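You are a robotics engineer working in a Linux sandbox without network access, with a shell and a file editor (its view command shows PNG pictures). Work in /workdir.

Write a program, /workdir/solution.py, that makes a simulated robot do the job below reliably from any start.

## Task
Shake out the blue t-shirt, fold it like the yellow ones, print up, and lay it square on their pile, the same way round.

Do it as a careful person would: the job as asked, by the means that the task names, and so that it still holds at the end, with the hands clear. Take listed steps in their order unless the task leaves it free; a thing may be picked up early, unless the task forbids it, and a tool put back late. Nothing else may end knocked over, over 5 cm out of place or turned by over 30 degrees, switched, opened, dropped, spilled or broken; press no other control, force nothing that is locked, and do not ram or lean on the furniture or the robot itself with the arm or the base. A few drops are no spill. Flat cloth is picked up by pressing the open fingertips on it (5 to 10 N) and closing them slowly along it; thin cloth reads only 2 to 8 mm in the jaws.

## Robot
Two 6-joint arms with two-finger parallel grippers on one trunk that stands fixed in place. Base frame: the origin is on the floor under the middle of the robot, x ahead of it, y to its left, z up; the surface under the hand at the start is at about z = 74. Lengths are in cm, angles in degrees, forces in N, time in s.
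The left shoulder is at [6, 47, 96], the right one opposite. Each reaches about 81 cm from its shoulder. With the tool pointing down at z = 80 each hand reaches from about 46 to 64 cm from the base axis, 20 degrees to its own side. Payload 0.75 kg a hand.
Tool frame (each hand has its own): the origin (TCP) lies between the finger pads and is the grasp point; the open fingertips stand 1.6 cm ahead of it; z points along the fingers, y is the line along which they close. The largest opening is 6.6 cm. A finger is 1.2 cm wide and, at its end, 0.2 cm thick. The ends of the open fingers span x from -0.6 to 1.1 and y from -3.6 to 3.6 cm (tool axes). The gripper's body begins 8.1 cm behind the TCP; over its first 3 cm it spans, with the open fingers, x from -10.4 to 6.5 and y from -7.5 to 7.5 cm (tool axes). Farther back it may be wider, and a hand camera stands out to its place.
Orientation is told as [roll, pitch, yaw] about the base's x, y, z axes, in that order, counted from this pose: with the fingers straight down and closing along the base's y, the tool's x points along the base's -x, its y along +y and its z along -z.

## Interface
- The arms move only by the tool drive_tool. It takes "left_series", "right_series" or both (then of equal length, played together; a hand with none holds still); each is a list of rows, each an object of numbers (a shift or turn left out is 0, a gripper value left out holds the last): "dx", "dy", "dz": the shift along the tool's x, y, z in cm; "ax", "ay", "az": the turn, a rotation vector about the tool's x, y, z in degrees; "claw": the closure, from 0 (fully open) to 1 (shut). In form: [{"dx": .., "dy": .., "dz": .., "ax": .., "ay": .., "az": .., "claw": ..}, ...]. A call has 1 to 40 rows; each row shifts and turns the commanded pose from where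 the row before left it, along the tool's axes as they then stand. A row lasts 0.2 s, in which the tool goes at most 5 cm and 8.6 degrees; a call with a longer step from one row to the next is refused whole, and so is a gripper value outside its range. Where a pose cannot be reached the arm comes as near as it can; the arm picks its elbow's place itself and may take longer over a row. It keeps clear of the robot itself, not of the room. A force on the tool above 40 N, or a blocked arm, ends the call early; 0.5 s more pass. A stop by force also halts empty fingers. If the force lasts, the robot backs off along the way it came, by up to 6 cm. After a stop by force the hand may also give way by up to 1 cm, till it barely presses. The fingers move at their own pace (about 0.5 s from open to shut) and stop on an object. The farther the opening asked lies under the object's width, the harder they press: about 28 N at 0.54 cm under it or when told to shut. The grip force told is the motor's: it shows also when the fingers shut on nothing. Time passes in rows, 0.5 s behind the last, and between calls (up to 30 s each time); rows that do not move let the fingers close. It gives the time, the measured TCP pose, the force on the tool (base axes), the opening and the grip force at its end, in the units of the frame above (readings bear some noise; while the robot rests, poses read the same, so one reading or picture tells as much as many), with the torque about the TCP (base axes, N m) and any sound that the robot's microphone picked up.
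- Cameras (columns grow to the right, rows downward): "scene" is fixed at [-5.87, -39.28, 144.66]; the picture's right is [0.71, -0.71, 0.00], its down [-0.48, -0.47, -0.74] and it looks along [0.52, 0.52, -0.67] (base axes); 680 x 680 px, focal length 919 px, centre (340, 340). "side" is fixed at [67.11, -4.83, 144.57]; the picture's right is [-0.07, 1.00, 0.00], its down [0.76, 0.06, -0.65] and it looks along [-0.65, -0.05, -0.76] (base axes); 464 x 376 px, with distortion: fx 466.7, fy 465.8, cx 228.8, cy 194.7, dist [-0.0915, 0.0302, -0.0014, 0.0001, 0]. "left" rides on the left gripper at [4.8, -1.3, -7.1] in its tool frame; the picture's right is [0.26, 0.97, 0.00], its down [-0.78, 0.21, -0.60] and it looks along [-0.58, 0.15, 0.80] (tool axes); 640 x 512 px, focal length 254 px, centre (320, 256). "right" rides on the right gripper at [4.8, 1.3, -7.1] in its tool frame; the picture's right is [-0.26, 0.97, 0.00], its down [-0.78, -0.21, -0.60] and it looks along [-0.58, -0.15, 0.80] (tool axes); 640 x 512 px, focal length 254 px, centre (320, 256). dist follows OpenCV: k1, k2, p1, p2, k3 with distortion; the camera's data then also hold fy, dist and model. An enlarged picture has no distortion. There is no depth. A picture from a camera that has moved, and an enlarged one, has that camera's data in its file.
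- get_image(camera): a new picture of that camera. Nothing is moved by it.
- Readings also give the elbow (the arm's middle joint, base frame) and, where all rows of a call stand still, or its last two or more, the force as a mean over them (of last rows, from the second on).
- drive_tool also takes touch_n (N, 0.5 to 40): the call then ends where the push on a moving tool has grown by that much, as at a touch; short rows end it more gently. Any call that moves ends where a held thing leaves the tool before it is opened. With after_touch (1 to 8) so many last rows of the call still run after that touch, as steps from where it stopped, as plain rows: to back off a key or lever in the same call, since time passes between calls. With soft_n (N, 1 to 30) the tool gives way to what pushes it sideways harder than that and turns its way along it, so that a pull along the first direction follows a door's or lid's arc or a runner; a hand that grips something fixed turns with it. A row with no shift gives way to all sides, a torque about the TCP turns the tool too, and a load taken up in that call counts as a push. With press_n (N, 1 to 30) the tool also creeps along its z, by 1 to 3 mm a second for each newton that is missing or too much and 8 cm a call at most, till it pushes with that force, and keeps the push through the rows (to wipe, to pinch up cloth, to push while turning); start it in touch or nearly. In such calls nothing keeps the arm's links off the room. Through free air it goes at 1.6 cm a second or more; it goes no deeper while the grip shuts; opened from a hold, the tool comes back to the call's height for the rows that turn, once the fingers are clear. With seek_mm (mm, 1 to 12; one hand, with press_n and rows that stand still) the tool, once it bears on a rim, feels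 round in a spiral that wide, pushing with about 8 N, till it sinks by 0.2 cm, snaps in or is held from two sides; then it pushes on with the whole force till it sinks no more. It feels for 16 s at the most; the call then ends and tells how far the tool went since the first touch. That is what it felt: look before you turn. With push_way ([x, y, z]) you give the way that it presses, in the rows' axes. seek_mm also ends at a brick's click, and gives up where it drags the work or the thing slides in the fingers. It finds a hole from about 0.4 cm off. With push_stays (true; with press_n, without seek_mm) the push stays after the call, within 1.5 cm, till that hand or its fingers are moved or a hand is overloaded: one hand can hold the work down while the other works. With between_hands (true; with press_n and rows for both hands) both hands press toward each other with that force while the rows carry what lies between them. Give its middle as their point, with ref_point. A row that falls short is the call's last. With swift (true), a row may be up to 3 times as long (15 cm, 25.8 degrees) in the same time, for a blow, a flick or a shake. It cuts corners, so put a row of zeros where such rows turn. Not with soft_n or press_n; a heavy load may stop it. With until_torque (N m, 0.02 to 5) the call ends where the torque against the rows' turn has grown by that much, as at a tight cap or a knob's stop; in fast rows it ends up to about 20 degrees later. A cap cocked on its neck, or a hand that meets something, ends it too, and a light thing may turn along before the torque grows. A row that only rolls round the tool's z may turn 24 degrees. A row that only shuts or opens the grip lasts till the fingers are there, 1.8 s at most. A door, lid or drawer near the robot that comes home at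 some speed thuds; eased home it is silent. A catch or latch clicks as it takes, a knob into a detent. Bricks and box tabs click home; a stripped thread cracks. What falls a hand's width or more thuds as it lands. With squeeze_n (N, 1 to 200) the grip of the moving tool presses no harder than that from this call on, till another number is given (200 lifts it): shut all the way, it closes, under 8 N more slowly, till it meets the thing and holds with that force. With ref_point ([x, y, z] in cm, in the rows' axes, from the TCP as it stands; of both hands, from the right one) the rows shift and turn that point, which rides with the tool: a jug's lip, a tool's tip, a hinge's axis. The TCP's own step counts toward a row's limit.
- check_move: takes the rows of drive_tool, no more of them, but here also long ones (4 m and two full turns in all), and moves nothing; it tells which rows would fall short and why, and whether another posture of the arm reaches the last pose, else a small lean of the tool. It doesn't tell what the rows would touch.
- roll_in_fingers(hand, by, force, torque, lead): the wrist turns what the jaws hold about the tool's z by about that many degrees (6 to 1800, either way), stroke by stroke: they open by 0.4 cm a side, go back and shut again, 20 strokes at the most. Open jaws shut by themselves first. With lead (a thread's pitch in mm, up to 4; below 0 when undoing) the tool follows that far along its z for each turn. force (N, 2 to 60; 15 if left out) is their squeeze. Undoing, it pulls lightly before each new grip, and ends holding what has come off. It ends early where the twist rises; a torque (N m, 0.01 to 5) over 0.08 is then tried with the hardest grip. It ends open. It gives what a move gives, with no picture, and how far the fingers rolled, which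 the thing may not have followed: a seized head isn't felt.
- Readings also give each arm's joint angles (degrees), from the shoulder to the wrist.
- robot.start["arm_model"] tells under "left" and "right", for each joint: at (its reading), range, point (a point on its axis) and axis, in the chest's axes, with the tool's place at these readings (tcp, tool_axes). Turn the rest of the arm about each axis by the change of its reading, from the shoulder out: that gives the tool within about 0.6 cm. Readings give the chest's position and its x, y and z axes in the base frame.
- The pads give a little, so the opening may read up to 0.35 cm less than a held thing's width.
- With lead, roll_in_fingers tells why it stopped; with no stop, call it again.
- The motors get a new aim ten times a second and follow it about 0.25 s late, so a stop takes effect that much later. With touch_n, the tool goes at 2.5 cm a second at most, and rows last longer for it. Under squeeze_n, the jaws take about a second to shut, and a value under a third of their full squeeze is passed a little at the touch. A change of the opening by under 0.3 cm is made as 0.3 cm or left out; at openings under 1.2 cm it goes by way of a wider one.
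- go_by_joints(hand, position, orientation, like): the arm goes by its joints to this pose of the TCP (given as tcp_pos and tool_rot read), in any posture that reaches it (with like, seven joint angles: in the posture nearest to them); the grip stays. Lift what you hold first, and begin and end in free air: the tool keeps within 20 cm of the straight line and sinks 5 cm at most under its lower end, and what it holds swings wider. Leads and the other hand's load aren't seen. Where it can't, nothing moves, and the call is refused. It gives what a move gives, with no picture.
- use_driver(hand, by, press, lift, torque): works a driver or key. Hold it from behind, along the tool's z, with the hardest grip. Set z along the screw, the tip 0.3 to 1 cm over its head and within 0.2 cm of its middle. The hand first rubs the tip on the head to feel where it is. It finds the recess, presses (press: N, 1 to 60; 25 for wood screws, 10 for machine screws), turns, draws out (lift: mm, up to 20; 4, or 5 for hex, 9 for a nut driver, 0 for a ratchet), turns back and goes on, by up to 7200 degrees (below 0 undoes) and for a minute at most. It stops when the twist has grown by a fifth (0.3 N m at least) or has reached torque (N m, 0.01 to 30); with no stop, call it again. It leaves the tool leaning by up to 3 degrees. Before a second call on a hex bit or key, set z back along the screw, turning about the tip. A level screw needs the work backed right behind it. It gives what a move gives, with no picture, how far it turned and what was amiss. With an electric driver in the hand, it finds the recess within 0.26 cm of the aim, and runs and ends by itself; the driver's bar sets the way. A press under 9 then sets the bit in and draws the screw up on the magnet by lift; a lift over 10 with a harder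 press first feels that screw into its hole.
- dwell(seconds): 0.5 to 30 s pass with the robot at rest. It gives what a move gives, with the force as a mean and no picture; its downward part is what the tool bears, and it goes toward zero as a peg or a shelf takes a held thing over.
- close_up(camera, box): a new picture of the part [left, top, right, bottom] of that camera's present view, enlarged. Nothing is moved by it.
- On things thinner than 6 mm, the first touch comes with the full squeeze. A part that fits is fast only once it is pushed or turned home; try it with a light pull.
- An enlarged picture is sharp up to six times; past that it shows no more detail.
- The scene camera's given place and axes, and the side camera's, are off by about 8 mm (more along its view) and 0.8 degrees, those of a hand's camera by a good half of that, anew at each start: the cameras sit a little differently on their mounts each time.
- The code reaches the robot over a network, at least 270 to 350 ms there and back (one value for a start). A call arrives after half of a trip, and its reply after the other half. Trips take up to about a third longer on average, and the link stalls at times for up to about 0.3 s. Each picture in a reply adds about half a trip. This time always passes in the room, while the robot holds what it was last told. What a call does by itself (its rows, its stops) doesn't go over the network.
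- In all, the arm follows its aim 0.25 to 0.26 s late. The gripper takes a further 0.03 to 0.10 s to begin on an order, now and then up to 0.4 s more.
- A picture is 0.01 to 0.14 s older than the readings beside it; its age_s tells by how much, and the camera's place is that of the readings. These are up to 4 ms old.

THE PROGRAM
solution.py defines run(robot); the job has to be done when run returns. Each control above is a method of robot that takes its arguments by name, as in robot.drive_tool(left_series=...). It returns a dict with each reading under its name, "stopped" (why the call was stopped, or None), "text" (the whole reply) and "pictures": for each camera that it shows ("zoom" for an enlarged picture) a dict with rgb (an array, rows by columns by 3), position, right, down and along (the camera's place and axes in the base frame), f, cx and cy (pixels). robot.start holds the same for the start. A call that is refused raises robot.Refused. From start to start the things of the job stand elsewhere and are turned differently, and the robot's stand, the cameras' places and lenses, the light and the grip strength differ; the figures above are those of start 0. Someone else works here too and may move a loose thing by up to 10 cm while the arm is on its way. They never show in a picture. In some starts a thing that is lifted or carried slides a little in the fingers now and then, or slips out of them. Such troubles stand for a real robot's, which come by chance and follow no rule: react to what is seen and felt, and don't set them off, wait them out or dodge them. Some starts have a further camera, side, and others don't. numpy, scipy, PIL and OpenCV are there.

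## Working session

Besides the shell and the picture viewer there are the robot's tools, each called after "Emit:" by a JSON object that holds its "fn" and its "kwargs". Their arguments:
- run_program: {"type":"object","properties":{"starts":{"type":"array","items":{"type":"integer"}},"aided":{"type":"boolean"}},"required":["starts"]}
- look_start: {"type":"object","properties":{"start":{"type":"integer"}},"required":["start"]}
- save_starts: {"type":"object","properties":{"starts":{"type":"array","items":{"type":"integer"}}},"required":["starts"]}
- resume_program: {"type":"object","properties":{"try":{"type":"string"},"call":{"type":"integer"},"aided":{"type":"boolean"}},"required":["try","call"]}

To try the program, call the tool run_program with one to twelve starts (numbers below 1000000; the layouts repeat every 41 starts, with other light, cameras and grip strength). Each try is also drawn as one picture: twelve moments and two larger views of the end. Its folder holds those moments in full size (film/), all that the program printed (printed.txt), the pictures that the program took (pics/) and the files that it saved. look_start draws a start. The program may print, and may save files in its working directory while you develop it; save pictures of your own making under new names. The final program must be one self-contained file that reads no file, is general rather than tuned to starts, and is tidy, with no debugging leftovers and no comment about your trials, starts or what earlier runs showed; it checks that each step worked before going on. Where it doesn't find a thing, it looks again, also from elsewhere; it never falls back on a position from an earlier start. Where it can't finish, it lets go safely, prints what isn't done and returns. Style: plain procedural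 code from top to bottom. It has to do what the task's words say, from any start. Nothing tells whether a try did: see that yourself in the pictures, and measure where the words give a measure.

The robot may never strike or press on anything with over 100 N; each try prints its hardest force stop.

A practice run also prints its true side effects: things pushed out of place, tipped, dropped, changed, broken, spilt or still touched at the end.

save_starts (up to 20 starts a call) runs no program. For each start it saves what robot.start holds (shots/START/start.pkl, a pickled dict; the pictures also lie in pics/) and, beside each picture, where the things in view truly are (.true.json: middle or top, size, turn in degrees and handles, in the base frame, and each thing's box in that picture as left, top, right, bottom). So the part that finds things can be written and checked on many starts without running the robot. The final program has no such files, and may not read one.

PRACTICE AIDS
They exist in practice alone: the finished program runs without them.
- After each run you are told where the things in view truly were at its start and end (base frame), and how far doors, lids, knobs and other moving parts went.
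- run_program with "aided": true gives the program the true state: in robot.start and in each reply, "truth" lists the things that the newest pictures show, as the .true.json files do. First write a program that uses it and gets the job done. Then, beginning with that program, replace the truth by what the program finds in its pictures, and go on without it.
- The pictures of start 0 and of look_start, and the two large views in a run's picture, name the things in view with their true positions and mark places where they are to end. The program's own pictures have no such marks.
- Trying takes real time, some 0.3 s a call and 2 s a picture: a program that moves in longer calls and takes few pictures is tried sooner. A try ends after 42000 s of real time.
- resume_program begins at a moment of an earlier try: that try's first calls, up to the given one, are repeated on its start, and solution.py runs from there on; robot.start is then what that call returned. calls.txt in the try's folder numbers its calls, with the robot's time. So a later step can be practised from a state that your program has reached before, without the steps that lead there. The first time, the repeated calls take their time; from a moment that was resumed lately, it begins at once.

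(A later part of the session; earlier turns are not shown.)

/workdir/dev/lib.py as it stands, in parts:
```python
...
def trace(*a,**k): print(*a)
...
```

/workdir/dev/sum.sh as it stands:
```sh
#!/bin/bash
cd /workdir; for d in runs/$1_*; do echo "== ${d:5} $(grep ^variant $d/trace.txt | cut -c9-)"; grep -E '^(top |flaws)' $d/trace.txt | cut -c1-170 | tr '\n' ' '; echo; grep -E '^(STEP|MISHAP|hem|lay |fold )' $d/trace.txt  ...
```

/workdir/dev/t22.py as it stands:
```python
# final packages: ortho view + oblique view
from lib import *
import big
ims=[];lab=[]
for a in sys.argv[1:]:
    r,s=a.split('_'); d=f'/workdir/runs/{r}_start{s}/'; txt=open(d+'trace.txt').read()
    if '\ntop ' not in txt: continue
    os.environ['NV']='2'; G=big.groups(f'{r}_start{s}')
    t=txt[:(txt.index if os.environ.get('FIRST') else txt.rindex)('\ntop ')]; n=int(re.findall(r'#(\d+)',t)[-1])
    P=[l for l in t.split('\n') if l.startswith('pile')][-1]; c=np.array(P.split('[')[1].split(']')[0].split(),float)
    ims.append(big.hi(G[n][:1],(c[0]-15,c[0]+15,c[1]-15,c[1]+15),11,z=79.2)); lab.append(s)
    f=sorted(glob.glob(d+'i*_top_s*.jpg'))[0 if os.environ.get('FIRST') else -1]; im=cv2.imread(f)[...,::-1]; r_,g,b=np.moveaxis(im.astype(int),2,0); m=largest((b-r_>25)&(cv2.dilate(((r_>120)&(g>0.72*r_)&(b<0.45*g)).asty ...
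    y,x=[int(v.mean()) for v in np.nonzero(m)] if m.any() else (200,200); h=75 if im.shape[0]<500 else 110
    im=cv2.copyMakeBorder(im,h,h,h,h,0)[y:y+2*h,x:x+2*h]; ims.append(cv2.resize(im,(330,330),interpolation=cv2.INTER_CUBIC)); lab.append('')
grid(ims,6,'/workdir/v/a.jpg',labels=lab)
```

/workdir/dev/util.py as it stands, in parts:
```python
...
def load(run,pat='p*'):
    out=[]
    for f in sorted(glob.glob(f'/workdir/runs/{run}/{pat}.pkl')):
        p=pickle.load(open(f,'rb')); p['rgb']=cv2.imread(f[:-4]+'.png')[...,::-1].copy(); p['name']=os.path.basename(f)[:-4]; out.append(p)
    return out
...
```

```bash
cd /workdir; bash dev/sum.sh 017 | cut -c1-400; cd dev; python3 t22.py 017_95 017_97 017_98 017_99 017_100 017_103 017_104 017_105 017_106 017_107 017_108 2>&1 | tail -3; python3 t29.py 017
```

```text
== 017_start100 {'n': 0, 'at': 0}
top [-11.13 -10.3   12.19  10.96] 2.50 22.90 20.94 0.92 [-5.45 -0.5 ] 1.90 2.42 
| D | h73 C h73 | h14 | F | F | LAY 
== 017_start103 {'n': 0, 'at': 2}
top [-10.94 -12.71  11.62   9.37] -4.00 22.11 21.38 0.91 [-6.26  0.74] 3.06 2.22 
| h112 C h112 | h15 | D | h60 C h60 | h50 C h50 | h76 C h76 | h21 C h21 | h44 C h44 | h70 C h70 | h17 C h17 | h13 | F | F | LAY 
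== 017_start104 {'n': 0, 'at': 0}
top [-10.98 -10.97  11.32  10.43] 1.00 21.74 21.07 0.92 [-6.26 -0.71] 1.26 2.61 
| D [the pinch missed] | h110 C h110 | h13 | F | F | LAY 
== 017_start105 {'n': 0, 'at': 1}
top [-10.96 -10.28  12.08  11.19] 1.00 22.54 21.02 0.91 [-5.4   0.18] 2.29 2.67 
| h108 C h108 | D | h114 C h114 | h22 | F | F | LAY 
== 017_start106 {'n': 0, 'at': 0}
top [-10.92 -11.45  12.58  11.39] -4.00 22.95 21.99 0.91 [-4.91 -0.87] 2.10 4.96 
| D | h73 C h73 | h21 | F | F | LAY 
== 017_start107 {'n': 0, 'at': 1}
top [-10.76  -9.14  11.83   9.76] -2.00 21.83 18.82 0.92 [-6.28 -0.37] 1.24 2.09 
| h106 C h106 | D | h73 C h73 | h56 C h56 | h57 C h57 | h18 | h12 | h17 | h16 C h16 | h15 | F | F | LAY 
== 017_start108 {'n': 0, 'at': 0}
top [-10.79 -11.77  12.04   9.87] -2.50 22.50 21.15 0.92 [-5.91  0.44] 2.18 3.15 
| D | h86 C h86 | h13 | F | F | LAY 
== 017_start109 {'n': 0, 'at': 2}

| h108 C h108 | h14 | D | h55 C h55 | h46 C h46 | h68 C h68 | h14 | h20 | h23 C h23 | h37 C h37 | h72 C h72 | h14 [the left hand cannot reach [ 32. -23. 122.]] | h56 C h56 | h29 | h25 | h11 | h16 C h16 | h16 | F 
== 017_start95 {'n': 0, 'at': 0}
top [-10.59  -9.97  12.2   11.29] 1.50 22.30 20.90 0.93 [-5.72 -0.48] 1.91 2.46 
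| D | h71 C h71 | h9 | F | F | LAY 
== 017_start97 {'n': 0, 'at': 1}
top [-10.53  -9.93  12.35  10.66] 5.00 22.30 20.30 0.90 [-5.3  -0.51] 2.25 2.53 
| h108 C h108 | D | h80 C h80 | h12 | F | F | LAY 
== 017_start98 {'n': 0, 'at': 0}
top [-11.   -10.7   11.67   9.76] 0.00 22.18 20.11 0.93 [-6.35 -0.01] 1.22 2.58 
| D | h74 C h74 | h27 | F | F | LAY 
== 017_start99 {'n': 0, 'at': 1}
top [-12.34 -10.56  12.26  11.48] 1.50 23.98 21.48 0.93 [-5.05  0.66] 1.83 2.50 
| h110 C h110 | D | h60 C h60 | h45 C h45 | h39 C h39 | h46 C h46 | h16 | h19 | h17 | h17 C h17 | F | F | LAY 

017_100    | w 0.62 0.59 strip 9.3 fold +0.5 collar +1.9 = 11.2 Fz  11.2 lean 21  | w 0.66 0.62 strip 8.7 fold +0.4 collar +0.9 = 9.6 Fz  14.0 lean 39
017_103    | w 0.65 0.62 strip 8.3 fold +0.7 collar +1.3 = 9.6 Fz  10.3 lean 21  | w 0.81 0.70 strip 8.1 fold +0.4 collar +3.9 = 12.0 Fz  13.8 lean 39
017_104    | w 0.71 0.70 strip 9.5 fold +0.4 collar +1.9 = 11.4 Fz  13.5 lean 21  | w 0.71 0.65 strip 8.3 fold +0.4 collar +1.3 = 9.6 Fz  14.0 lean 39
017_105    | w 0.67 0.67 strip 7.6 fold +0.6 collar +3.0 = 10.6 Fz  11.2 lean 21  | w 0.67 0.61 strip 9.1 fold +0.9 collar +1.3 = 10.4 Fz  13.6 lean 39
017_106    | w 0.59 0.59 strip 8.1 fold +1.7 collar +3.7 = 11.8 Fz  12.5 lean 21  | w 0.66 0.63 strip 8.5 fold +0.1 collar +2.1 = 10.6 Fz  11.3 lean 39
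017_107    | w 0.77 0.71 strip 7.7 fold +0.7 collar +1.9 = 9.6 Fz  11.9 lean 21  | w 0.48 0.46 strip 7.9 fold +0.1 collar +1.3 = 9.2 Fz  12.7 lean 39
017_108    | w 0.72 0.68 strip 8.5 fold +0.8 collar +1.5 = 10.0 Fz  11.5 lean 21  | w 0.65 0.61 strip 8.7 fold +0.2 collar +2.7 = 11.4 Fz  14.8 lean 39
017_95     | w 0.67 0.66 strip 8.9 fold +0.3 collar +2.5 = 11.4 Fz  11.7 lean 21  | w 0.62 0.52 strip 8.5 fold +0.5 collar +1.3 = 9.8 Fz  15.4 lean 39
017_97     | w 0.86 0.58 strip 8.5 fold +0.5 collar +2.7 = 11.2 Fz  12.2 lean 21  | w 0.65 0.65 strip 8.0 fold +0.6 collar +1.2 = 9.2 Fz  13.6 lean 39
017_98     | w 0.79 0.79 strip 8.9 fold +0.4 collar +1.3 = 10.2 Fz  12.6 lean 21  | w 0.66 0.63 strip 8.0 fold +1.0 collar +2.2 = 10.2 Fz  13.4 lean 39
017_99     | w 0.70 0.67 strip 8.4 fold +0.4 collar +1.6 = 10.0 Fz  12.3 lean 21  | w 0.74 0.67 strip 9.7 fold +0.9 collar +1.5 = 11.2 Fz  13.1 lean 39
[[-0.2  -0.03  0.04 -0.08  1.    0.24  0.18 -0.08 -0.2 ]
 [-0.18  0.19  0.07 -0.26  0.24  1.    0.78 -0.08 -0.18]
 [-0.2   0.29  0.17  0.4   0.18  0.78  1.   -0.01 -0.2 ]]
```

View /workdir/v/a.jpg

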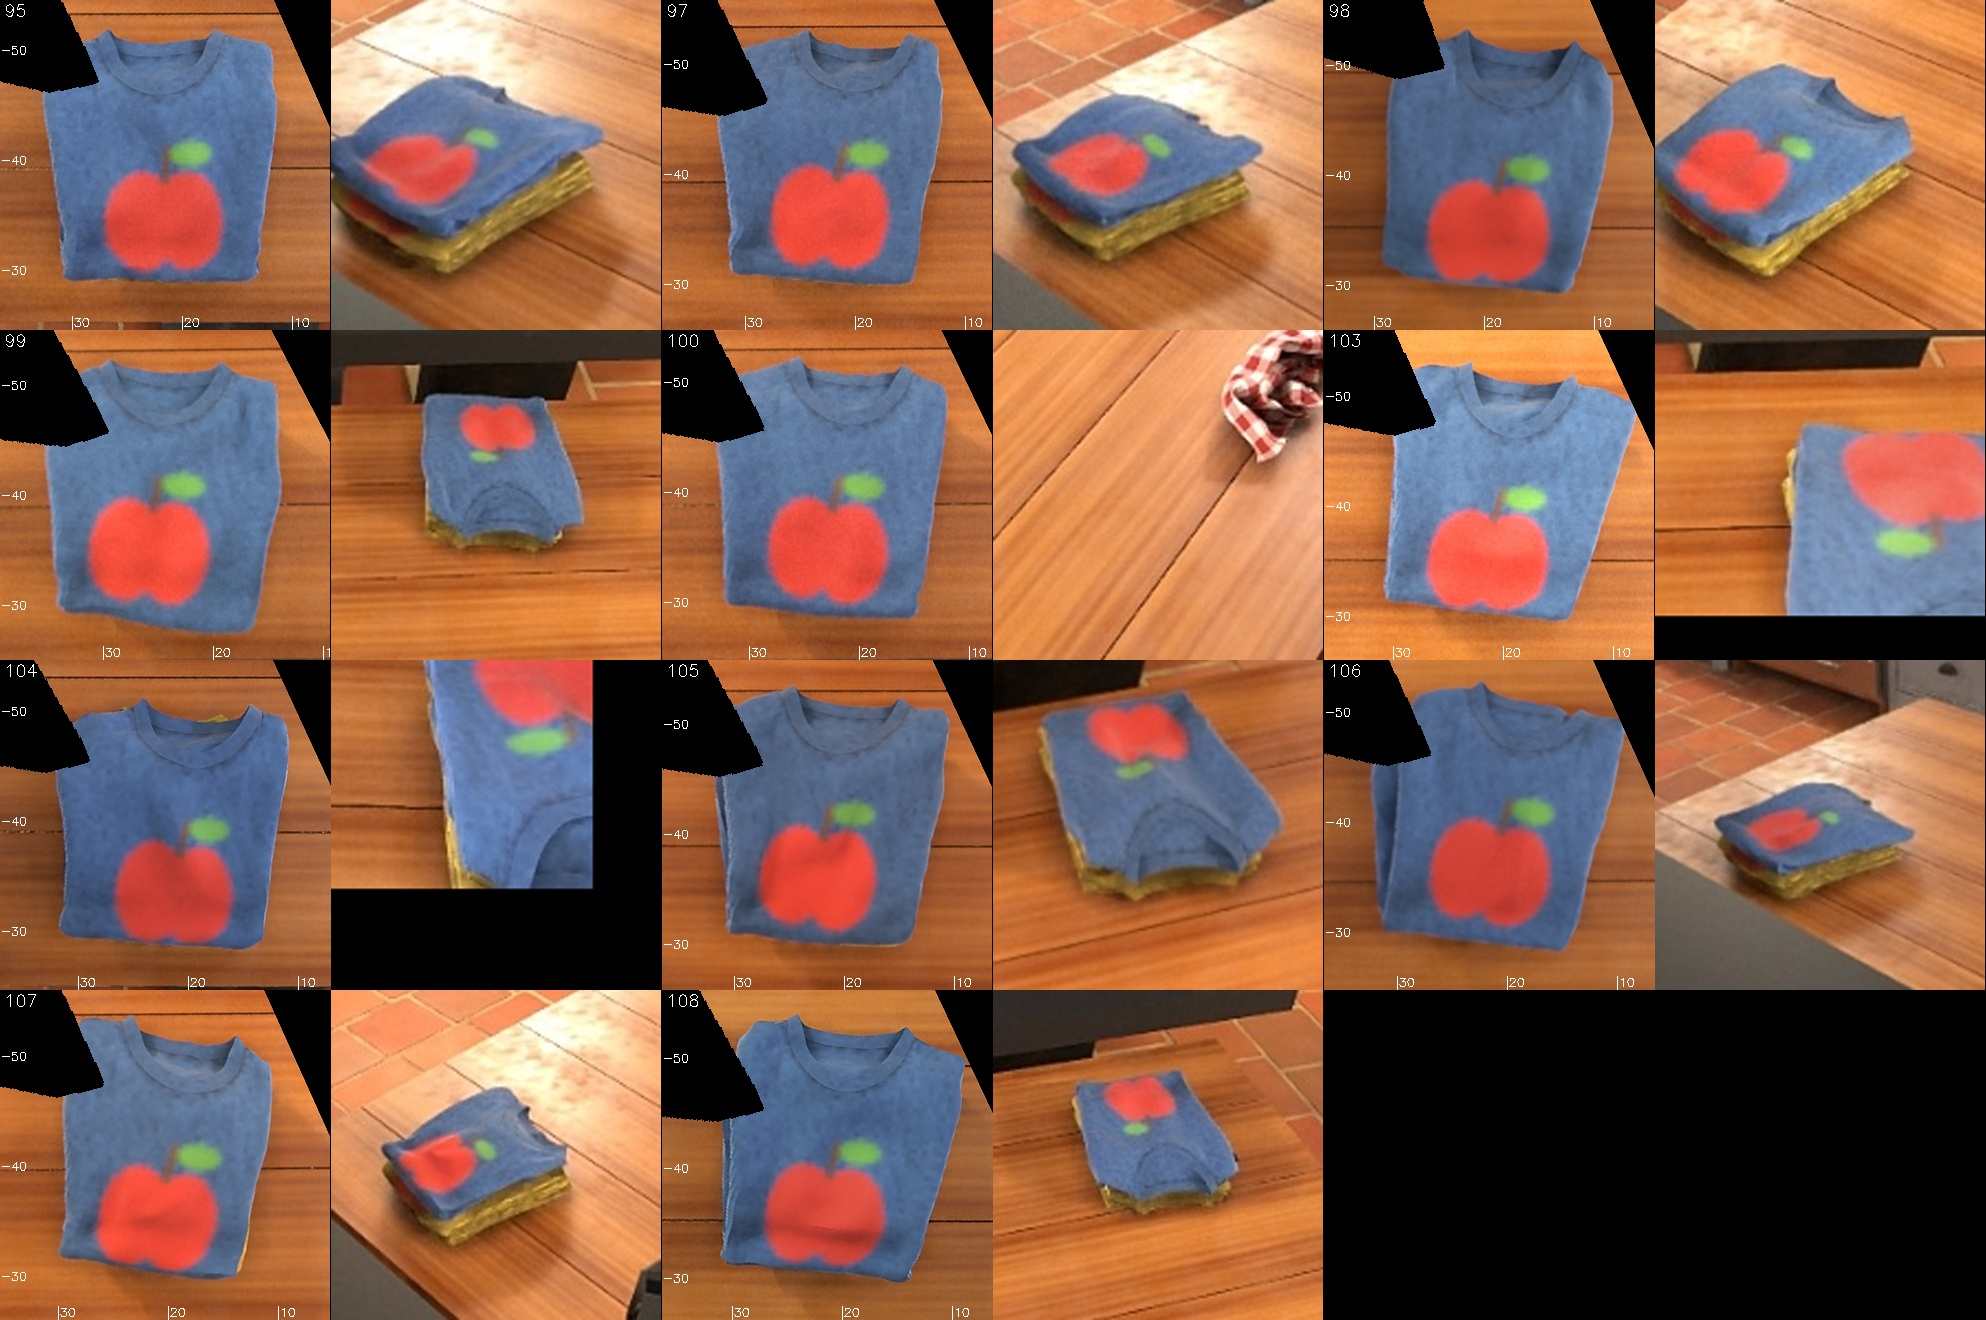

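```bash
cd /workdir; ls runs/017_start103 | grep -v '^[vi][0-9]'; ls runs/017_start103/film; python3 - <<'EOF'
import json,glob
for t in json.load(open(sorted(glob.glob('/workdir/shots/0/pics/*true.json'))[0]))['things']: print(t)
EOF
diff old/src_013/j_pile.py src/j_pile.py | cut -c1-200 | head -90; cat dev/t21.py
```

```text
calls.txt
film
film.png
pics
printed.txt
solution.py
trace.txt
00_0s.png
01_30s.png
02_68s.png
03_97s.png
04_129s.png
05_168s.png
06_222s.png
07_277s.png
08_344s.png
09_428s.png
10_533s.png
11_633s.png
{'name': 'blue t-shirt', 'centre': [36.7, -9.7, 77.2], 'corners': [[33.3, 2.0, 74.3], [28.9, -1.6, 74.4], [37.3, -22.4, 74.8], [44.6, -17.1, 74.2]], 'top_z': 85.1, 'own_corners': [[29.1, -7.5, 74.1], [36.2, -9.2, 74.1], [38.1, -20.7, 74.1], [34.0, -0.6, 74.1]], 'lies_open': 0.21, 'neck': [43.9, -14.6, 74.5], 'box': [76, 78, 266, 199]}
{'name': 'checked napkin', 'centre': [40.2, -43.4, 76.5], 'corners': [[36.1, -32.9, 76.1], [34.6, -52.5, 76.0], [40.0, -54.7, 77.2], [43.7, -34.9, 77.1]], 'top_z': 81.3, 'own_corners': [[38.0, -43.2, 75.2], [38.1, -31.9, 74.4], [40.0, -54.7, 77.2], [36.7, -49.5, 74.0]], 'lies_open': 0.19}
{'name': 'folded yellow t-shirt', 'centre': [45.3, 36.2, 77.1], 'size': [18.9, 22.9, 2.1], 'yaw': -76.0, 'tilt': 0, 'foot_top_z': [76.1, 78.2], 'box': [381, 219, 511, 315]}
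{'name': 'folded yellow t-shirt', 'centre': [46.6, 36.3, 75.0], 'size': [18.9, 22.9, 2.1], 'yaw': -79.0, 'tilt': 0, 'foot_top_z': [73.8, 76.2], 'box': [374, 215, 478, 303]}
5,9c5,21
< def overreach(pile):
<     """By how much the right hand is short of ease in laying a shirt on this pile."""
<     far, near = (pile.middle + along * pile.up - 5 * left_of(pile.up) for along in (14.0, -9.0))
<     shoulder = S.shoulder["right"][:2]
<     return max(norm(far - shoulder) - 77, 0) + max(norm(near - shoulder) - 69, 0) + max(30.3 - near[0], 0)
---
> def fold_place(pile, hand, sideways):
>     """Where a hand is to put down its end of the cross fold."""
>     return pile.middle + (2.4 + 0.25 * SIDE[hand] - pile.length / 2) * pile.up + (sideways + 0.2) * left_of(pile.up)
> 
> 
> def run_up(pile):
>     """The way from the cross fold's place toward the collars, and how far the right hand reaches along it."""
>     end, way = fold_place(pile, "right", -5.3), turned(pile.up, -2.0)
>     return way, next((by for by in np.arange(pile.length + 1.0, 12, -0.5)
>                       if norm(end + by * way - S.shoulder["right"][:2]) < 78.6), 12.0)
> 
> 
> def draw_pile_near(shirt):
>     """Slide the pile up beside the strip, since the right hand does not reach its far end otherwise.
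>     No push comes from the strip's side."""
>     def is_near():
>         return miss(S.pile, goal) < 0.8 or run_up(S.pile)[1] > S.pile.length - 0.2 and S.pile.middle[1] < 25
11,13d22
< 
< def draw_pile_near(bound):
<     """Slide the pile toward the right hand until that reaches its far end, but not past y = bound."""
16,28c25,28
<     options = [(overreach(S.pile) - 1.0, None)]
<     for far in range(3, 30):
<         for skew in (15, 0, -15, -30):
<             for angle in np.linspace(-1, 1, 15) * min(42, PUSH_TURN * far):
<                 pile = copy(S.pile)
<                 pile.middle = pile.middle + far * heading(bearing(pile.up) - 90 + skew + angle / 2)
<                 pile.up = turned(pile.up, angle)
<                 if corners_of(pile)[:, 1].min() > bound and corners_of(pile)[:, 0].min() > 25.5:
<                     options.append((overreach(pile) + 0.1 * far + 0.03 * abs(angle) + 0.01 * abs(skew), pile))
<     goal = min(options, key=lambda option: option[0])[1]
<     if goal:
<         slide_pile(goal.middle, goal.up)
<     trace("reach", overreach(S.pile), left_bound(), bound)
---
>     edge = shirt.points[shirt.points[:, 0] < 54, 1].max()
>     goal = pile_at((29.0 + S.pile.length / 2, edge + 2.8 + S.pile.width / 2), heading(-4))
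>     slide_pile(goal, is_near, sides=(-90, 180))
>     trace("reach", run_up(S.pile), left_bound(), edge)
33,34c33,34
<     pile from the collar's end back."""
<     lie, pile = lie_of(shirt), S.pile
---
>     pile from the collar's end back. The jaws open wide, to catch the sides that are folded under."""
>     lie = lie_of(shirt)
37c37,38
<     draw_pile_near(shirt.points[:, 1].max() + 3.0)
---
>     draw_pile_near(shirt)
>     pile, (way, start) = S.pile, run_up(S.pile)
40c41
<     plans = (plan_grips({hand: [(centre + SIDE[hand] * half * lie.across, lie.up)] for hand in HANDS}, 10, V.gap,
---
>     plans = (plan_grips({hand: [(centre + SIDE[hand] * half * lie.across, lie.up)] for hand in HANDS}, 10, 6.2,
44c45
<     if not grips:
---
>     if not grips or start < pile.length - 6.0:
48,52c49,50
<     sideways = {hand: (grip.spot - centre) @ lie.across + V.taut * SIDE[hand] for hand, grip in grips.items()}
<     ends = {hand: pile.middle + (2.0 - pile.length / 2) * pile.up + sideways[hand] * left_of(pile.up) for hand in HANDS}
<     start = next((by for by in np.arange(hanging + 2.0, 12, -0.5)
<                   if norm(ends["right"] + by * pile.up - S.shoulder["right"][:2]) < 78.5), 12.0)
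<     frame = grips["left"].frame
---
>     sideways = {hand: (grip.spot - centre) @ lie.across + 0.85 * SIDE[hand] for hand, grip in grips.items()}
>     ends = {hand: fold_place(pile, hand, sideways[hand]) for hand in HANDS}
59,60c57
<         grips["left"].frame = tilted(frame, -lie.across, V.twist * np.clip(1 - trail / 15, 0, 1))
<         return holding_at({hand: above(ends[hand] + by * pile.up, pile.height + height + sag[hand]) for hand in HANDS},
---
>         return holding_at({hand: above(ends[hand] + by * way, pile.height + height + sag[hand]) for hand in HANDS},
63c60
<     trace("lay", hanging, start, swing)
---
>     trace("lay", hanging, start, swing, [(over(0, 1.8, 15)[h][0] + TIP * over(0, 1.8, 15)[h][1][:, 2]).round(1) for h in HANDS])
75,83c72,93
< def lies_neatly():
<     """Whether the blue shirt lies square on the pile, about its size, with its print up and the right way round."""
<     views = look_at_pile()
<     shirt = find_shirt(views, S.pile.height + 1.0)
<     if not shirt or area(shirt.ink) < 50:
# per-side widths of strip and package
from lib import *
import lib,big
lib.trace=lambda *a,**k:None
def last(d,key,before=None):
    t=open(d+'trace.txt').read()
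    if before: t=t.split('\n'+before)[0]
    return [l for l in t.split('\n') if l.startswith(key)][-1]
def sides(sh,c,up,ats):
    o=[]
    for a in ats:
        try: e=ends_of(sh,c+a*up,-left_of(up)); o.append((e-c)@left_of(up)*[1,-1])
        except IndexError: o.append([0,0])
    return np.array(o).T
for a in sys.argv[1:]:
    r,s=a.split('_'); run=f'{r}_start{s}'; d=f'/workdir/runs/{run}/'
    txt=open(d+'trace.txt').read()
    if '\ntop ' not in txt: continue
    os.environ['NV']='4'; G=big.groups(run); ks=list(G)
    n=int(re.findall(r'#(\d+)',txt.split('\nlay ')[0])[-1]); k=max(k for k in ks if k<n); kt=min(k for k in ks if k>n)
    sh=find_shirt(G[k],0.3); ink=GRID[sh.ink].mean(0); up=heading(float(last(d,'lie','lay ').split(']')[1].split()[0]))
    st=sides(sh,ink,up,[-22,-12,-4,4,11])
    P=last(d,'pile','top '); pu=heading(float(P.split(']')[1].split()[0]))
    t=find_shirt(G[kt][-2:],5.0); ti=GRID[t.ink].mean(0); pk=sides(t,ti,pu,[-3.5,0,4,8,11,13])
    v=last(d,'variant'); 
    print(a,v[8:120]); 
    for i in (0,1): print('   ','LR'[i],' '.join('%4.1f'%x for x in st[i]),' -> ',' '.join('%4.1f'%x for x in pk[i]), '  ', '%.1f'%(pk[i].max()-st[i][2:].mean()))
```

```bash
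cd /workdir/dev; python3 t21.py 017_95 017_97 017_98 017_99 017_100 017_103 017_104 017_105 017_106 017_107 017_108 014_62 014_64 014_65 014_67 014_69 014_71 014_85 | grep -v '^$' | cut -c1-110 | paste - - - | tr -s ' \t' ' ' | sed "s/{.*}//"; python3 - <<'EOF'
import glob,re,os
for d in sorted(glob.glob('/workdir/runs/01[4-7]_*')):
    t=open(d+'/trace.txt').read()
    for post in t.split('\nlay ')[1:]:
        T0=float(re.findall(r' t (\S+)',t[:t.index(post)])[-1]); ts=[float(x) for x in re.findall(r' t (\S+)',post)[:3]]
        for f in glob.glob(d+'/film/*'):
            s=float(re.findall(r'_(\d+)s',f)[0])
            if T0+1<s<ts[1]: print(f[9:],'%.1f of'%(s-T0),[round(x-T0,1) for x in ts])
EOF
```

```text
017_95  L 8.8 9.0 9.0 8.8 8.8 -> 9.2 9.4 10.2 10.8 11.4 11.2 2.5 R 7.4 8.0 8.2 8.8 8.4 -> 8.4 9.0 9.2 9.8 9.8 9.4 1.3
017_97  L 8.8 8.6 8.4 8.6 8.6 -> 8.8 9.0 10.0 10.8 11.2 11.0 2.7 R 7.8 7.6 7.6 7.8 8.6 -> 8.0 8.4 8.8 9.2 9.2 9.0 1.2
017_98  L 8.6 8.8 9.0 8.8 9.0 -> 9.4 9.4 9.4 10.0 10.2 9.8 1.3 R 7.0 7.4 7.6 8.2 8.2 -> 8.2 9.0 9.4 9.8 10.2 10.0 2.2
017_99  L 7.2 7.8 8.0 8.2 9.0 -> 8.0 8.8 9.4 10.0 10.0 10.0 1.6 R 8.2 8.8 9.6 10.0 9.4 -> 10.4 10.6 11.2 11.2 10.8 10.6 1.5
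017_100  L 8.8 8.8 8.8 9.2 10.0 -> 9.2 9.4 10.0 10.8 11.2 11.2 1.9 R 8.2 8.4 8.4 8.6 9.0 -> 8.6 9.0 9.2 9.6 9.6 9.6 0.9
017_103  L 9.4 9.0 8.4 8.2 8.4 -> 9.2 9.0 9.2 9.4 9.6 9.4 1.3 R 8.6 8.4 8.2 8.0 8.0 -> 8.2 9.0 9.8 11.0 11.4 12.0 3.9
017_104  L 9.4 9.4 9.6 9.4 9.6 -> 10.0 10.0 10.4 11.0 11.4 11.2 1.9 R 8.0 8.0 8.0 8.2 8.6 -> 8.2 8.6 8.8 9.0 9.6 9.6 1.3
017_105  L 7.6 7.8 7.6 7.4 7.8 -> 8.0 8.4 9.4 10.0 10.6 10.2 3.0 R 8.0 8.2 8.4 9.0 9.8 -> 9.2 9.4 9.8 10.4 10.4 10.4 1.3
017_106  L 9.0 8.4 8.4 8.2 7.8 -> 9.8 10.4 11.0 11.8 11.4 9.2 3.7 R 8.4 8.6 8.4 8.4 8.8 -> 8.4 8.6 9.4 10.2 10.4 10.6 2.1
017_107  L 6.6 7.2 7.6 7.8 7.8 -> 8.4 8.2 8.8 9.4 9.6 9.6 1.9 R 7.6 7.6 7.8 7.6 8.2 -> 7.6 8.2 8.6 9.2 9.2 9.0 1.3
017_108  L 8.4 8.2 8.2 8.2 9.0 -> 8.8 9.2 9.6 10.0 9.8 10.0 1.5 R 8.6 8.8 8.8 8.6 8.6 -> 8.6 9.4 10.2 11.0 11.4 11.2 2.7
014_62  L 9.2 9.4 9.4 9.4 10.0 -> 9.6 9.8 10.2 10.6 10.2 10.0 1.0 R 8.2 8.2 8.2 8.6 8.8 -> 8.4 8.8 9.0 8.8 8.8 8.6 0.5
014_64  L 9.8 10.0 10.0 10.0 10.4 -> 10.4 10.4 10.6 11.0 11.4 11.0 1.3 R 8.6 8.6 8.6 9.0 9.2 -> 8.8 8.6 9.0 9.2 9.0 8.6 0.3
014_65  L 8.2 8.0 8.0 8.0 8.0 -> 8.4 8.4 8.8 9.2 9.6 9.4 1.6 R 8.6 8.4 8.2 8.4 8.8 -> 8.2 9.0 9.4 9.8 9.8 9.8 1.3
014_67  L 9.2 9.0 8.6 8.4 8.6 -> 8.8 8.6 9.0 9.6 10.0 9.8 1.5 R 8.6 8.8 8.6 9.8 9.2 -> 9.2 9.2 9.8 10.2 10.2 10.2 1.0
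014_69  L 10.0 10.2 10.0 9.6 10.0 -> 10.2 10.0 10.8 11.8 11.0 10.6 1.9 R 8.6 8.6 8.6 8.8 9.0 -> 8.6 9.2 9.6 10.0 10.0 9.8 1.2
014_71  L 8.6 8.4 8.6 8.2 8.6 -> 8.2 8.6 9.2 10.4 9.6 9.4 1.9 R 8.6 8.8 9.0 9.6 9.4 -> 8.8 9.8 10.2 10.4 10.6 10.6 1.3
014_85  L 8.8 9.0 9.0 8.8 9.2 -> 9.0 9.2 9.4 9.6 10.0 10.0 1.0 R 8.0 8.4 8.4 9.0 8.8 -> 9.0 9.2 9.6 10.0 10.0 9.8 1.3
runs/014_start62/film/10_241s.png 9.1 of [5.9, 9.2, 10.8]
runs/015_start78/film/06_241s.png 5.6 of [5.7, 9.3, 11.0]
runs/016_start82/film/06_239s.png 6.2 of [5.7, 9.4, 11.2]
runs/017_start105/film/10_305s.png 8.7 of [5.5, 9.1, 10.7]
runs/017_start108/film/10_304s.png 5.5 of [5.5, 9.0, 10.7]
```

```bash
cd /workdir; python3 - <<'EOF'
from PIL import Image
F=['runs/015_start78/film/06_241s.png','runs/016_start82/film/06_239s.png','runs/017_start108/film/10_304s.png','runs/017_start105/film/10_305s.png']
I=[Image.open(f).convert('RGB') for f in F]; print([i.size for i in I]); w,h=I[0].size
o=Image.new('RGB',(2*w,2*h))
for k,i in enumerate(I): o.paste(i,((k%2)*w,(k//2)*h))
o.save('v/a.jpg',quality=90)
EOF
```

```text
[(640, 400), (640, 400), (640, 400), (640, 400)]
```

View /workdir/v/a.jpg

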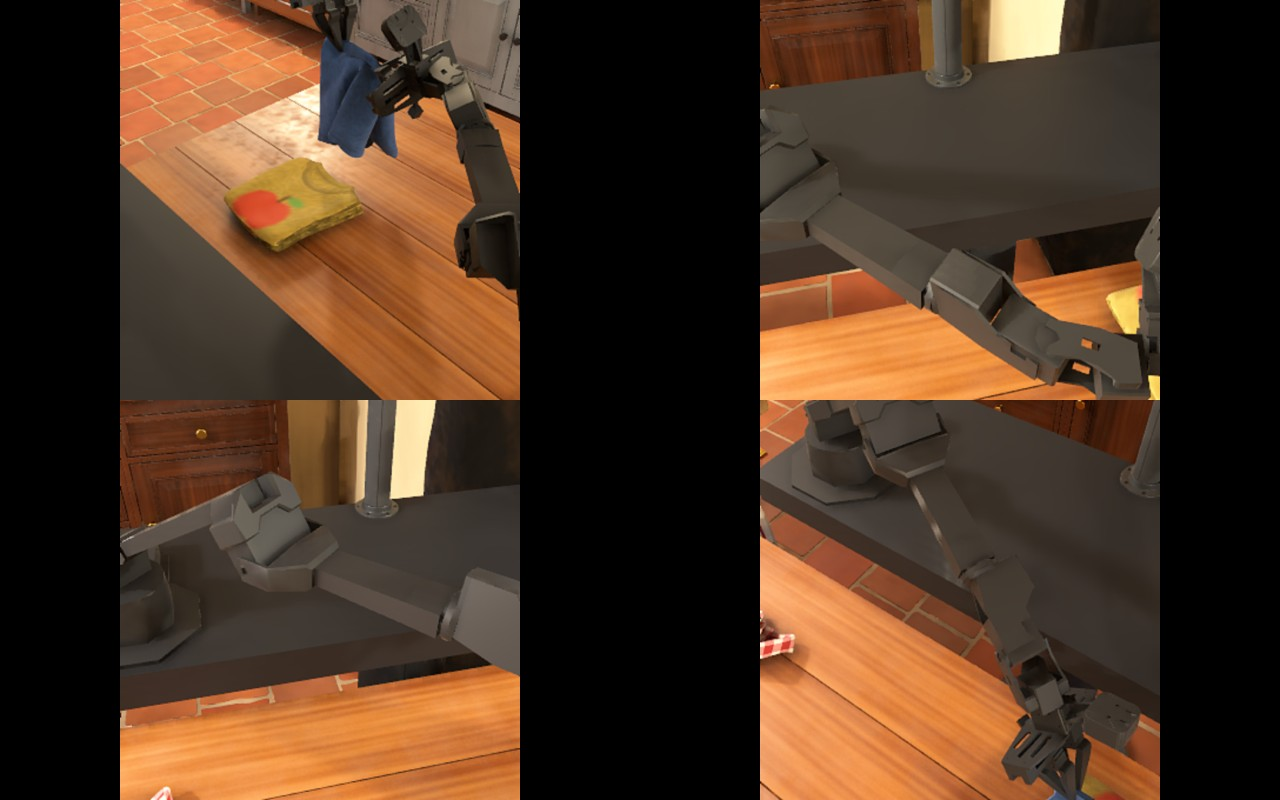

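```bash
cd /workdir; grep -l ' own \[' runs/*/trace.txt | tr '\n' ' ' | cut -c1-600; f=$(grep -l ' own \[' runs/*/trace.txt | tail -1); echo; echo $f; grep -E '^#| own ' $f | tail -32 | cut -c1-170; grep -A12 '^lay ' runs/017_start95/trace.txt | cut -c1-170; grep ^variant runs/013_*/trace.txt | head -3; grep -B0 -h '^pinch' runs/017_start95/trace.txt | tail -1
```

```text
runs/005_start0/trace.txt runs/005_start10/trace.txt runs/005_start11/trace.txt runs/005_start13/trace.txt runs/005_start15/trace.txt runs/005_start17/trace.txt runs/005_start18/trace.txt runs/005_start19/trace.txt runs/005_start2/trace.txt runs/005_start27/trace.txt runs/005_start4/trace.txt runs/005_start6/trace.txt runs/007_start0/trace.txt runs/007_start1/trace.txt runs/007_start23/trace.txt runs/007_start24/trace.txt runs/007_start28/trace.txt runs/007_start31/trace.txt runs/007_start36/trace.txt runs/007_start39/trace.txt runs/007_start8/trace.txt runs/008_start0/trace.txt runs/008_start

runs/008_start8/trace.txt
#34 move 8 real 262 t 69.0 
      own [[25.8, -15.7, 74.1], [32.1, -12.1, 74.1], [41.4, -19.2, 74.1], [24.8, -7.3, 74.1]] neck [41.5, -10.8, 74.5] open 0.2
#35 snap left
#36 move 8 real 273 t 71.8 
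      own [[25.8, -15.7, 74.1], [32.1, -12.1, 74.1], [41.4, -19.2, 74.1], [24.8, -7.3, 74.1]] neck [41.5, -10.8, 74.5] open 0.2
#37 snap left
#38 move 9 real 283 t 75.0 
      own [[25.8, -15.7, 74.1], [32.1, -12.1, 74.1], [41.4, -19.2, 74.1], [24.8, -7.3, 74.1]] neck [41.5, -10.8, 74.5] open 0.2
#39 move 20 real 308 t 80.0 
      own [[25.8, -15.7, 74.1], [32.1, -12.1, 74.1], [41.4, -19.2, 74.1], [24.8, -7.3, 74.1]] neck [41.5, -10.8, 74.5] open 0.2
#40 move 6 real 314 t 82.1 
      own [[25.8, -15.7, 74.1], [32.1, -12.1, 74.1], [41.4, -19.2, 74.1], [24.8, -7.3, 74.1]] neck [41.5, -10.8, 74.5] open 0.2
#41 snap left
#42 move 8 real 323 t 84.9 
      own [[25.8, -15.7, 74.1], [32.1, -12.1, 74.1], [41.4, -19.2, 74.1], [24.8, -7.3, 74.1]] neck [41.5, -10.8, 74.5] open 0.2
#43 snap left
#44 move 11 real 336 t 88.5 
      own [[25.8, -15.7, 74.1], [32.1, -12.1, 74.1], [41.4, -19.2, 74.1], [24.8, -7.3, 74.1]] neck [41.5, -10.8, 74.5] open 0.2
#45 move 4 real 343 t 90.0 
      own [[25.8, -15.7, 74.1], [32.1, -12.1, 74.1], [41.4, -19.2, 74.1], [24.8, -7.3, 74.1]] neck [41.5, -10.8, 74.5] open 0.2
#46 move 3 real 351 t 91.5 
      own [[25.8, -15.7, 74.1], [32.1, -12.1, 74.1], [41.4, -19.2, 74.1], [24.8, -7.3, 74.1]] neck [41.5, -10.8, 74.5] open 0.2
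#47 move 4 real 364 t 93.1 
      own [[25.8, -15.7, 74.1], [32.1, -12.1, 74.1], [41.4, -19.2, 74.1], [24.8, -7.3, 74.1]] neck [41.5, -10.8, 74.5] open 0.2
#48 move 3 real 373 t 94.7 
      own [[25.8, -15.7, 74.1], [32.1, -12.1, 74.1], [41.4, -19.2, 74.1], [24.8, -7.3, 74.1]] neck [41.5, -10.8, 74.5] open 0.2
#49 move 17 real 385 t 98.9 
      own [[25.8, -15.7, 74.1], [32.1, -12.1, 74.1], [41.4, -19.2, 74.1], [24.8, -7.3, 74.1]] neck [41.5, -10.8, 74.5] open 0.2
#50 snap left
#51 move 8 real 398 t 101.8 
      own [[25.8, -15.7, 74.1], [32.1, -12.1, 74.1], [41.4, -19.2, 74.1], [24.8, -7.3, 74.1]] neck [41.5, -10.8, 74.5] open 0.2
#52 snap left
lay 20.98 22.98 -3.90 [array([31.4, 27.3, 79.8]), array([30.6, 16.5, 81.1])]
#137 move 24  real 3772 t 293.6 
      l goal [ 54.3  26.5 103. ] err [-0.2 -0.4 -0.9] tilt 21 F [-9.4, 2.1, -4.2] w 0.66
      r goal [ 53.1  13.5 102.9] err [-0.1  0.8 -1.6] tilt 83 F [-4.9, -4.4, 1.7] w 0.52
#138 move 13  real 3903 t 297.0 
      l goal [34.  27.7 83.9] err [-0.2 -0.3 -1. ] tilt 24 F [4.9, -4.3, -3.7] w 0.66
      r goal [33.2 15.3 85. ] err [-0.1 -0.  -3. ] tilt 39 F [6.0, 13.9, -2.5] w 0.52
#139 move 4  real 3996 t 298.7 
      l goal [31.  27.9 81.2] err [ 0.2 -0.1  0. ] tilt 26 F [2.3, -3.6, 1.6] w 0.66
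      r goal [30.3 15.5 82.3] err [ 0.8  0.1 -1.3] tilt 41 F [7.0, 10.9, 3.2] w 0.55
#140 move 8  real 4093 t 301.1 
      l goal [31.4 33.9 97. ] err [ 0.1  0.1 -1.2] tilt 25 F [0.1, 0.0, -4.2] w 6.58
      r goal [29.9  9.5 97. ] err [ 0.4  0.7 -2.7] tilt 39 F [3.4, 7.7, 0.5] w 6.57
runs/013_start42/trace.txt:variant {'gap': 5.3, 'taut': -0.3, 'twist': 0}
runs/013_start44/trace.txt:variant {'gap': 6.2, 'taut': -0.3, 'twist': 0}
runs/013_start46/trace.txt:variant {'gap': 5.3, 'taut': -0.3, 'twist': 25}
pinch [(array([45.1,  4.9]), 92, 21), (array([45.4, -4.3]), 92, 39)]
```

```bash
cd /workdir; grep -E '^#| own ' runs/005_start0/trace.txt | sed -n 50,80p | cut -c1-150; for d in runs/013_*; do echo "$(grep ^variant $d/trace.txt | cut -c9-) $(grep -E '^top ' $d/trace.txt | head -1| cut -c1-90)"; done; python3 - <<'EOF'
import pickle,glob
for s in range(40):
    try: st=pickle.load(open(f'/workdir/shots/{s}/start.pkl','rb')); print(s,'side' in st['pictures'],st['pictures']['scene']['position'].round(),end=' | ')
    except Exception as e: print(s,e)
EOF
```

```text
      own [[41.1, 9.2, 80.2], [38.6, -20.8, 82.3], [40.5, -21.9, 114.5], [43.1, 10.7, 112.7]] neck [50.6, -9.2, 98.9] open 0.28
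#35 move 7 real 537 t 50.8 
      own [[57.7, 8.0, 78.2], [53.5, -21.5, 80.1], [51.4, -21.9, 112.3], [54.5, 9.9, 110.5]] neck [63.6, -9.7, 97.9] open 0.27
#37 move 13 real 618 t 54.9 
      own [[49.5, 7.0, 75.0], [43.1, -19.9, 74.1], [18.9, -24.4, 85.7], [21.5, 10.5, 82.9]] neck [33.2, -10.7, 75.0] open 0.56
#38 move 6 real 666 t 56.9 
      own [[49.4, 7.0, 75.0], [43.0, -19.9, 74.1], [21.1, -27.0, 68.2], [22.9, 12.0, 74.2]] neck [33.5, -10.6, 74.6] open 0.59
#39 move 12 real 701 t 60.1 
      own [[49.4, 7.0, 75.0], [43.0, -19.9, 74.1], [20.9, -27.0, 68.2], [22.9, 12.0, 74.2]] neck [33.5, -10.6, 74.6] open 0.59
#40 snap left
#41 snap right
#42 move 5 real 712 t 63.0 
      own [[49.4, 7.0, 75.0], [43.0, -19.9, 74.1], [20.9, -27.0, 68.2], [22.9, 12.0, 74.2]] neck [33.5, -10.6, 74.6] open 0.59
#43 snap left
#44 snap right
#45 move 23 real 727 t 68.3 
      own [[49.4, 7.0, 75.0], [43.0, -19.9, 74.1], [20.9, -27.0, 68.2], [22.9, 12.0, 74.2]] neck [33.5, -10.6, 74.6] open 0.59
#46 snap right
{'gap': 5.3, 'taut': -0.3, 'twist': 0} top [ 0.47 -0.24] 1.50 22.12 20.89 0.89 [-5.22  0.29]
{'gap': 6.2, 'taut': -0.3, 'twist': 0} 
{'gap': 5.3, 'taut': -0.3, 'twist': 25} top [-0.58 -0.07] 5.50 22.50 18.72 0.90 [-5.34 -0.81]
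{'gap': 6.2, 'taut': -0.3, 'twist': 25} top [-1.65 -0.11] -3.50 20.27 18.20 0.92 [-5.41 -0.24]
{'gap': 5.3, 'taut': 0.3, 'twist': 0} top [-0.22 -0.07] 3.50 21.47 18.54 0.93 [-6.01 -0.01]
{'gap': 6.2, 'taut': 0.3, 'twist': 0} top [-0.29 -0.42] 2.50 23.08 19.79 0.93 [-5.14 -0.48]
{'gap': 5.3, 'taut': 0.3, 'twist': 25} top [-0.84 -0.51] 4.00 20.85 20.62 0.91 [-5.74  0.44]
{'gap': 6.2, 'taut': 0.3, 'twist': 25} top [-0.48 -0.15] 1.50 22.13 19.49 0.92 [-6.15  0.11]
{'gap': 5.3, 'taut': -0.9, 'twist': 0} top [-2.82 -0.44] -3.00 20.55 17.85 0.86 [-4.18 -0.18]
{'gap': 6.2, 'taut': -0.9, 'twist': 0} top [-1.02  0.11] 5.50 20.59 16.55 0.91 [-5.52 -0.74]
{'gap': 5.3, 'taut': -0.9, 'twist': 25} top [-0.44 -0.46] 3.00 21.48 17.72 0.87 [-5.91 -1.01]
{'gap': 6.2, 'taut': -0.9, 'twist': 25} top [-2.01 -0.08] 7.00 18.83 17.53 0.83 [-5.34 -0.78]
0 True [ -6. -39. 145.] | 1 True [ 66. -30. 152.] | 2 True [-15. -61. 129.] | 3 True [ 74.  -9. 146.] | 4 True [109.  18. 151.] | 5 True [ 79.  -3. 133.] | 6 True [101. -60. 149.] | 7 True [ 83.  -2. 127.] | 8 True [ 87. -38. 131.] | 9 True [ 72. -10. 146.] | 10 True [-19. -40. 142.] | 11 True [-16. -41. 133.] | 12 True [ 59. -50. 143.] | 13 True [-13. -33. 142.] | 14 True [ 68.  -0. 147.] | 15 True [-28. -38. 127.] | 16 True [ 73. -11. 153.] | 17 True [-14.  38. 127.] | 18 True [101.  -3. 161.] | 19 True [ 82. -58. 159.] | 20 True [ 68.   4. 149.] | 21 True [ 75.  -3. 141.] | 22 True [ 59.  26. 146.] | 23 True [ 78. -15. 134.] | 24 True [ 75. -41. 132.] | 25 True [ 76. -58. 130.] | 26 True [ 86. -26. 176.] | 27 True [-29. -39. 131.] | 28 True [ 61.  -7. 150.] | 29 True [-10. -34. 144.] | 30 True [ 65. -52. 146.] | 31 True [ 77. -28. 131.] | 32 True [ 67. -19. 145.] | 33 True [  5.  33. 149.] | 34 True [-11. -44. 139.] | 35 True [-29. -78. 163.] |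 36 True [ 70.  -2. 142.] | 37 True [  7.  32. 147.] | 38 True [109.   9. 149.] | 39 True [104. -29. 170.] | 
```

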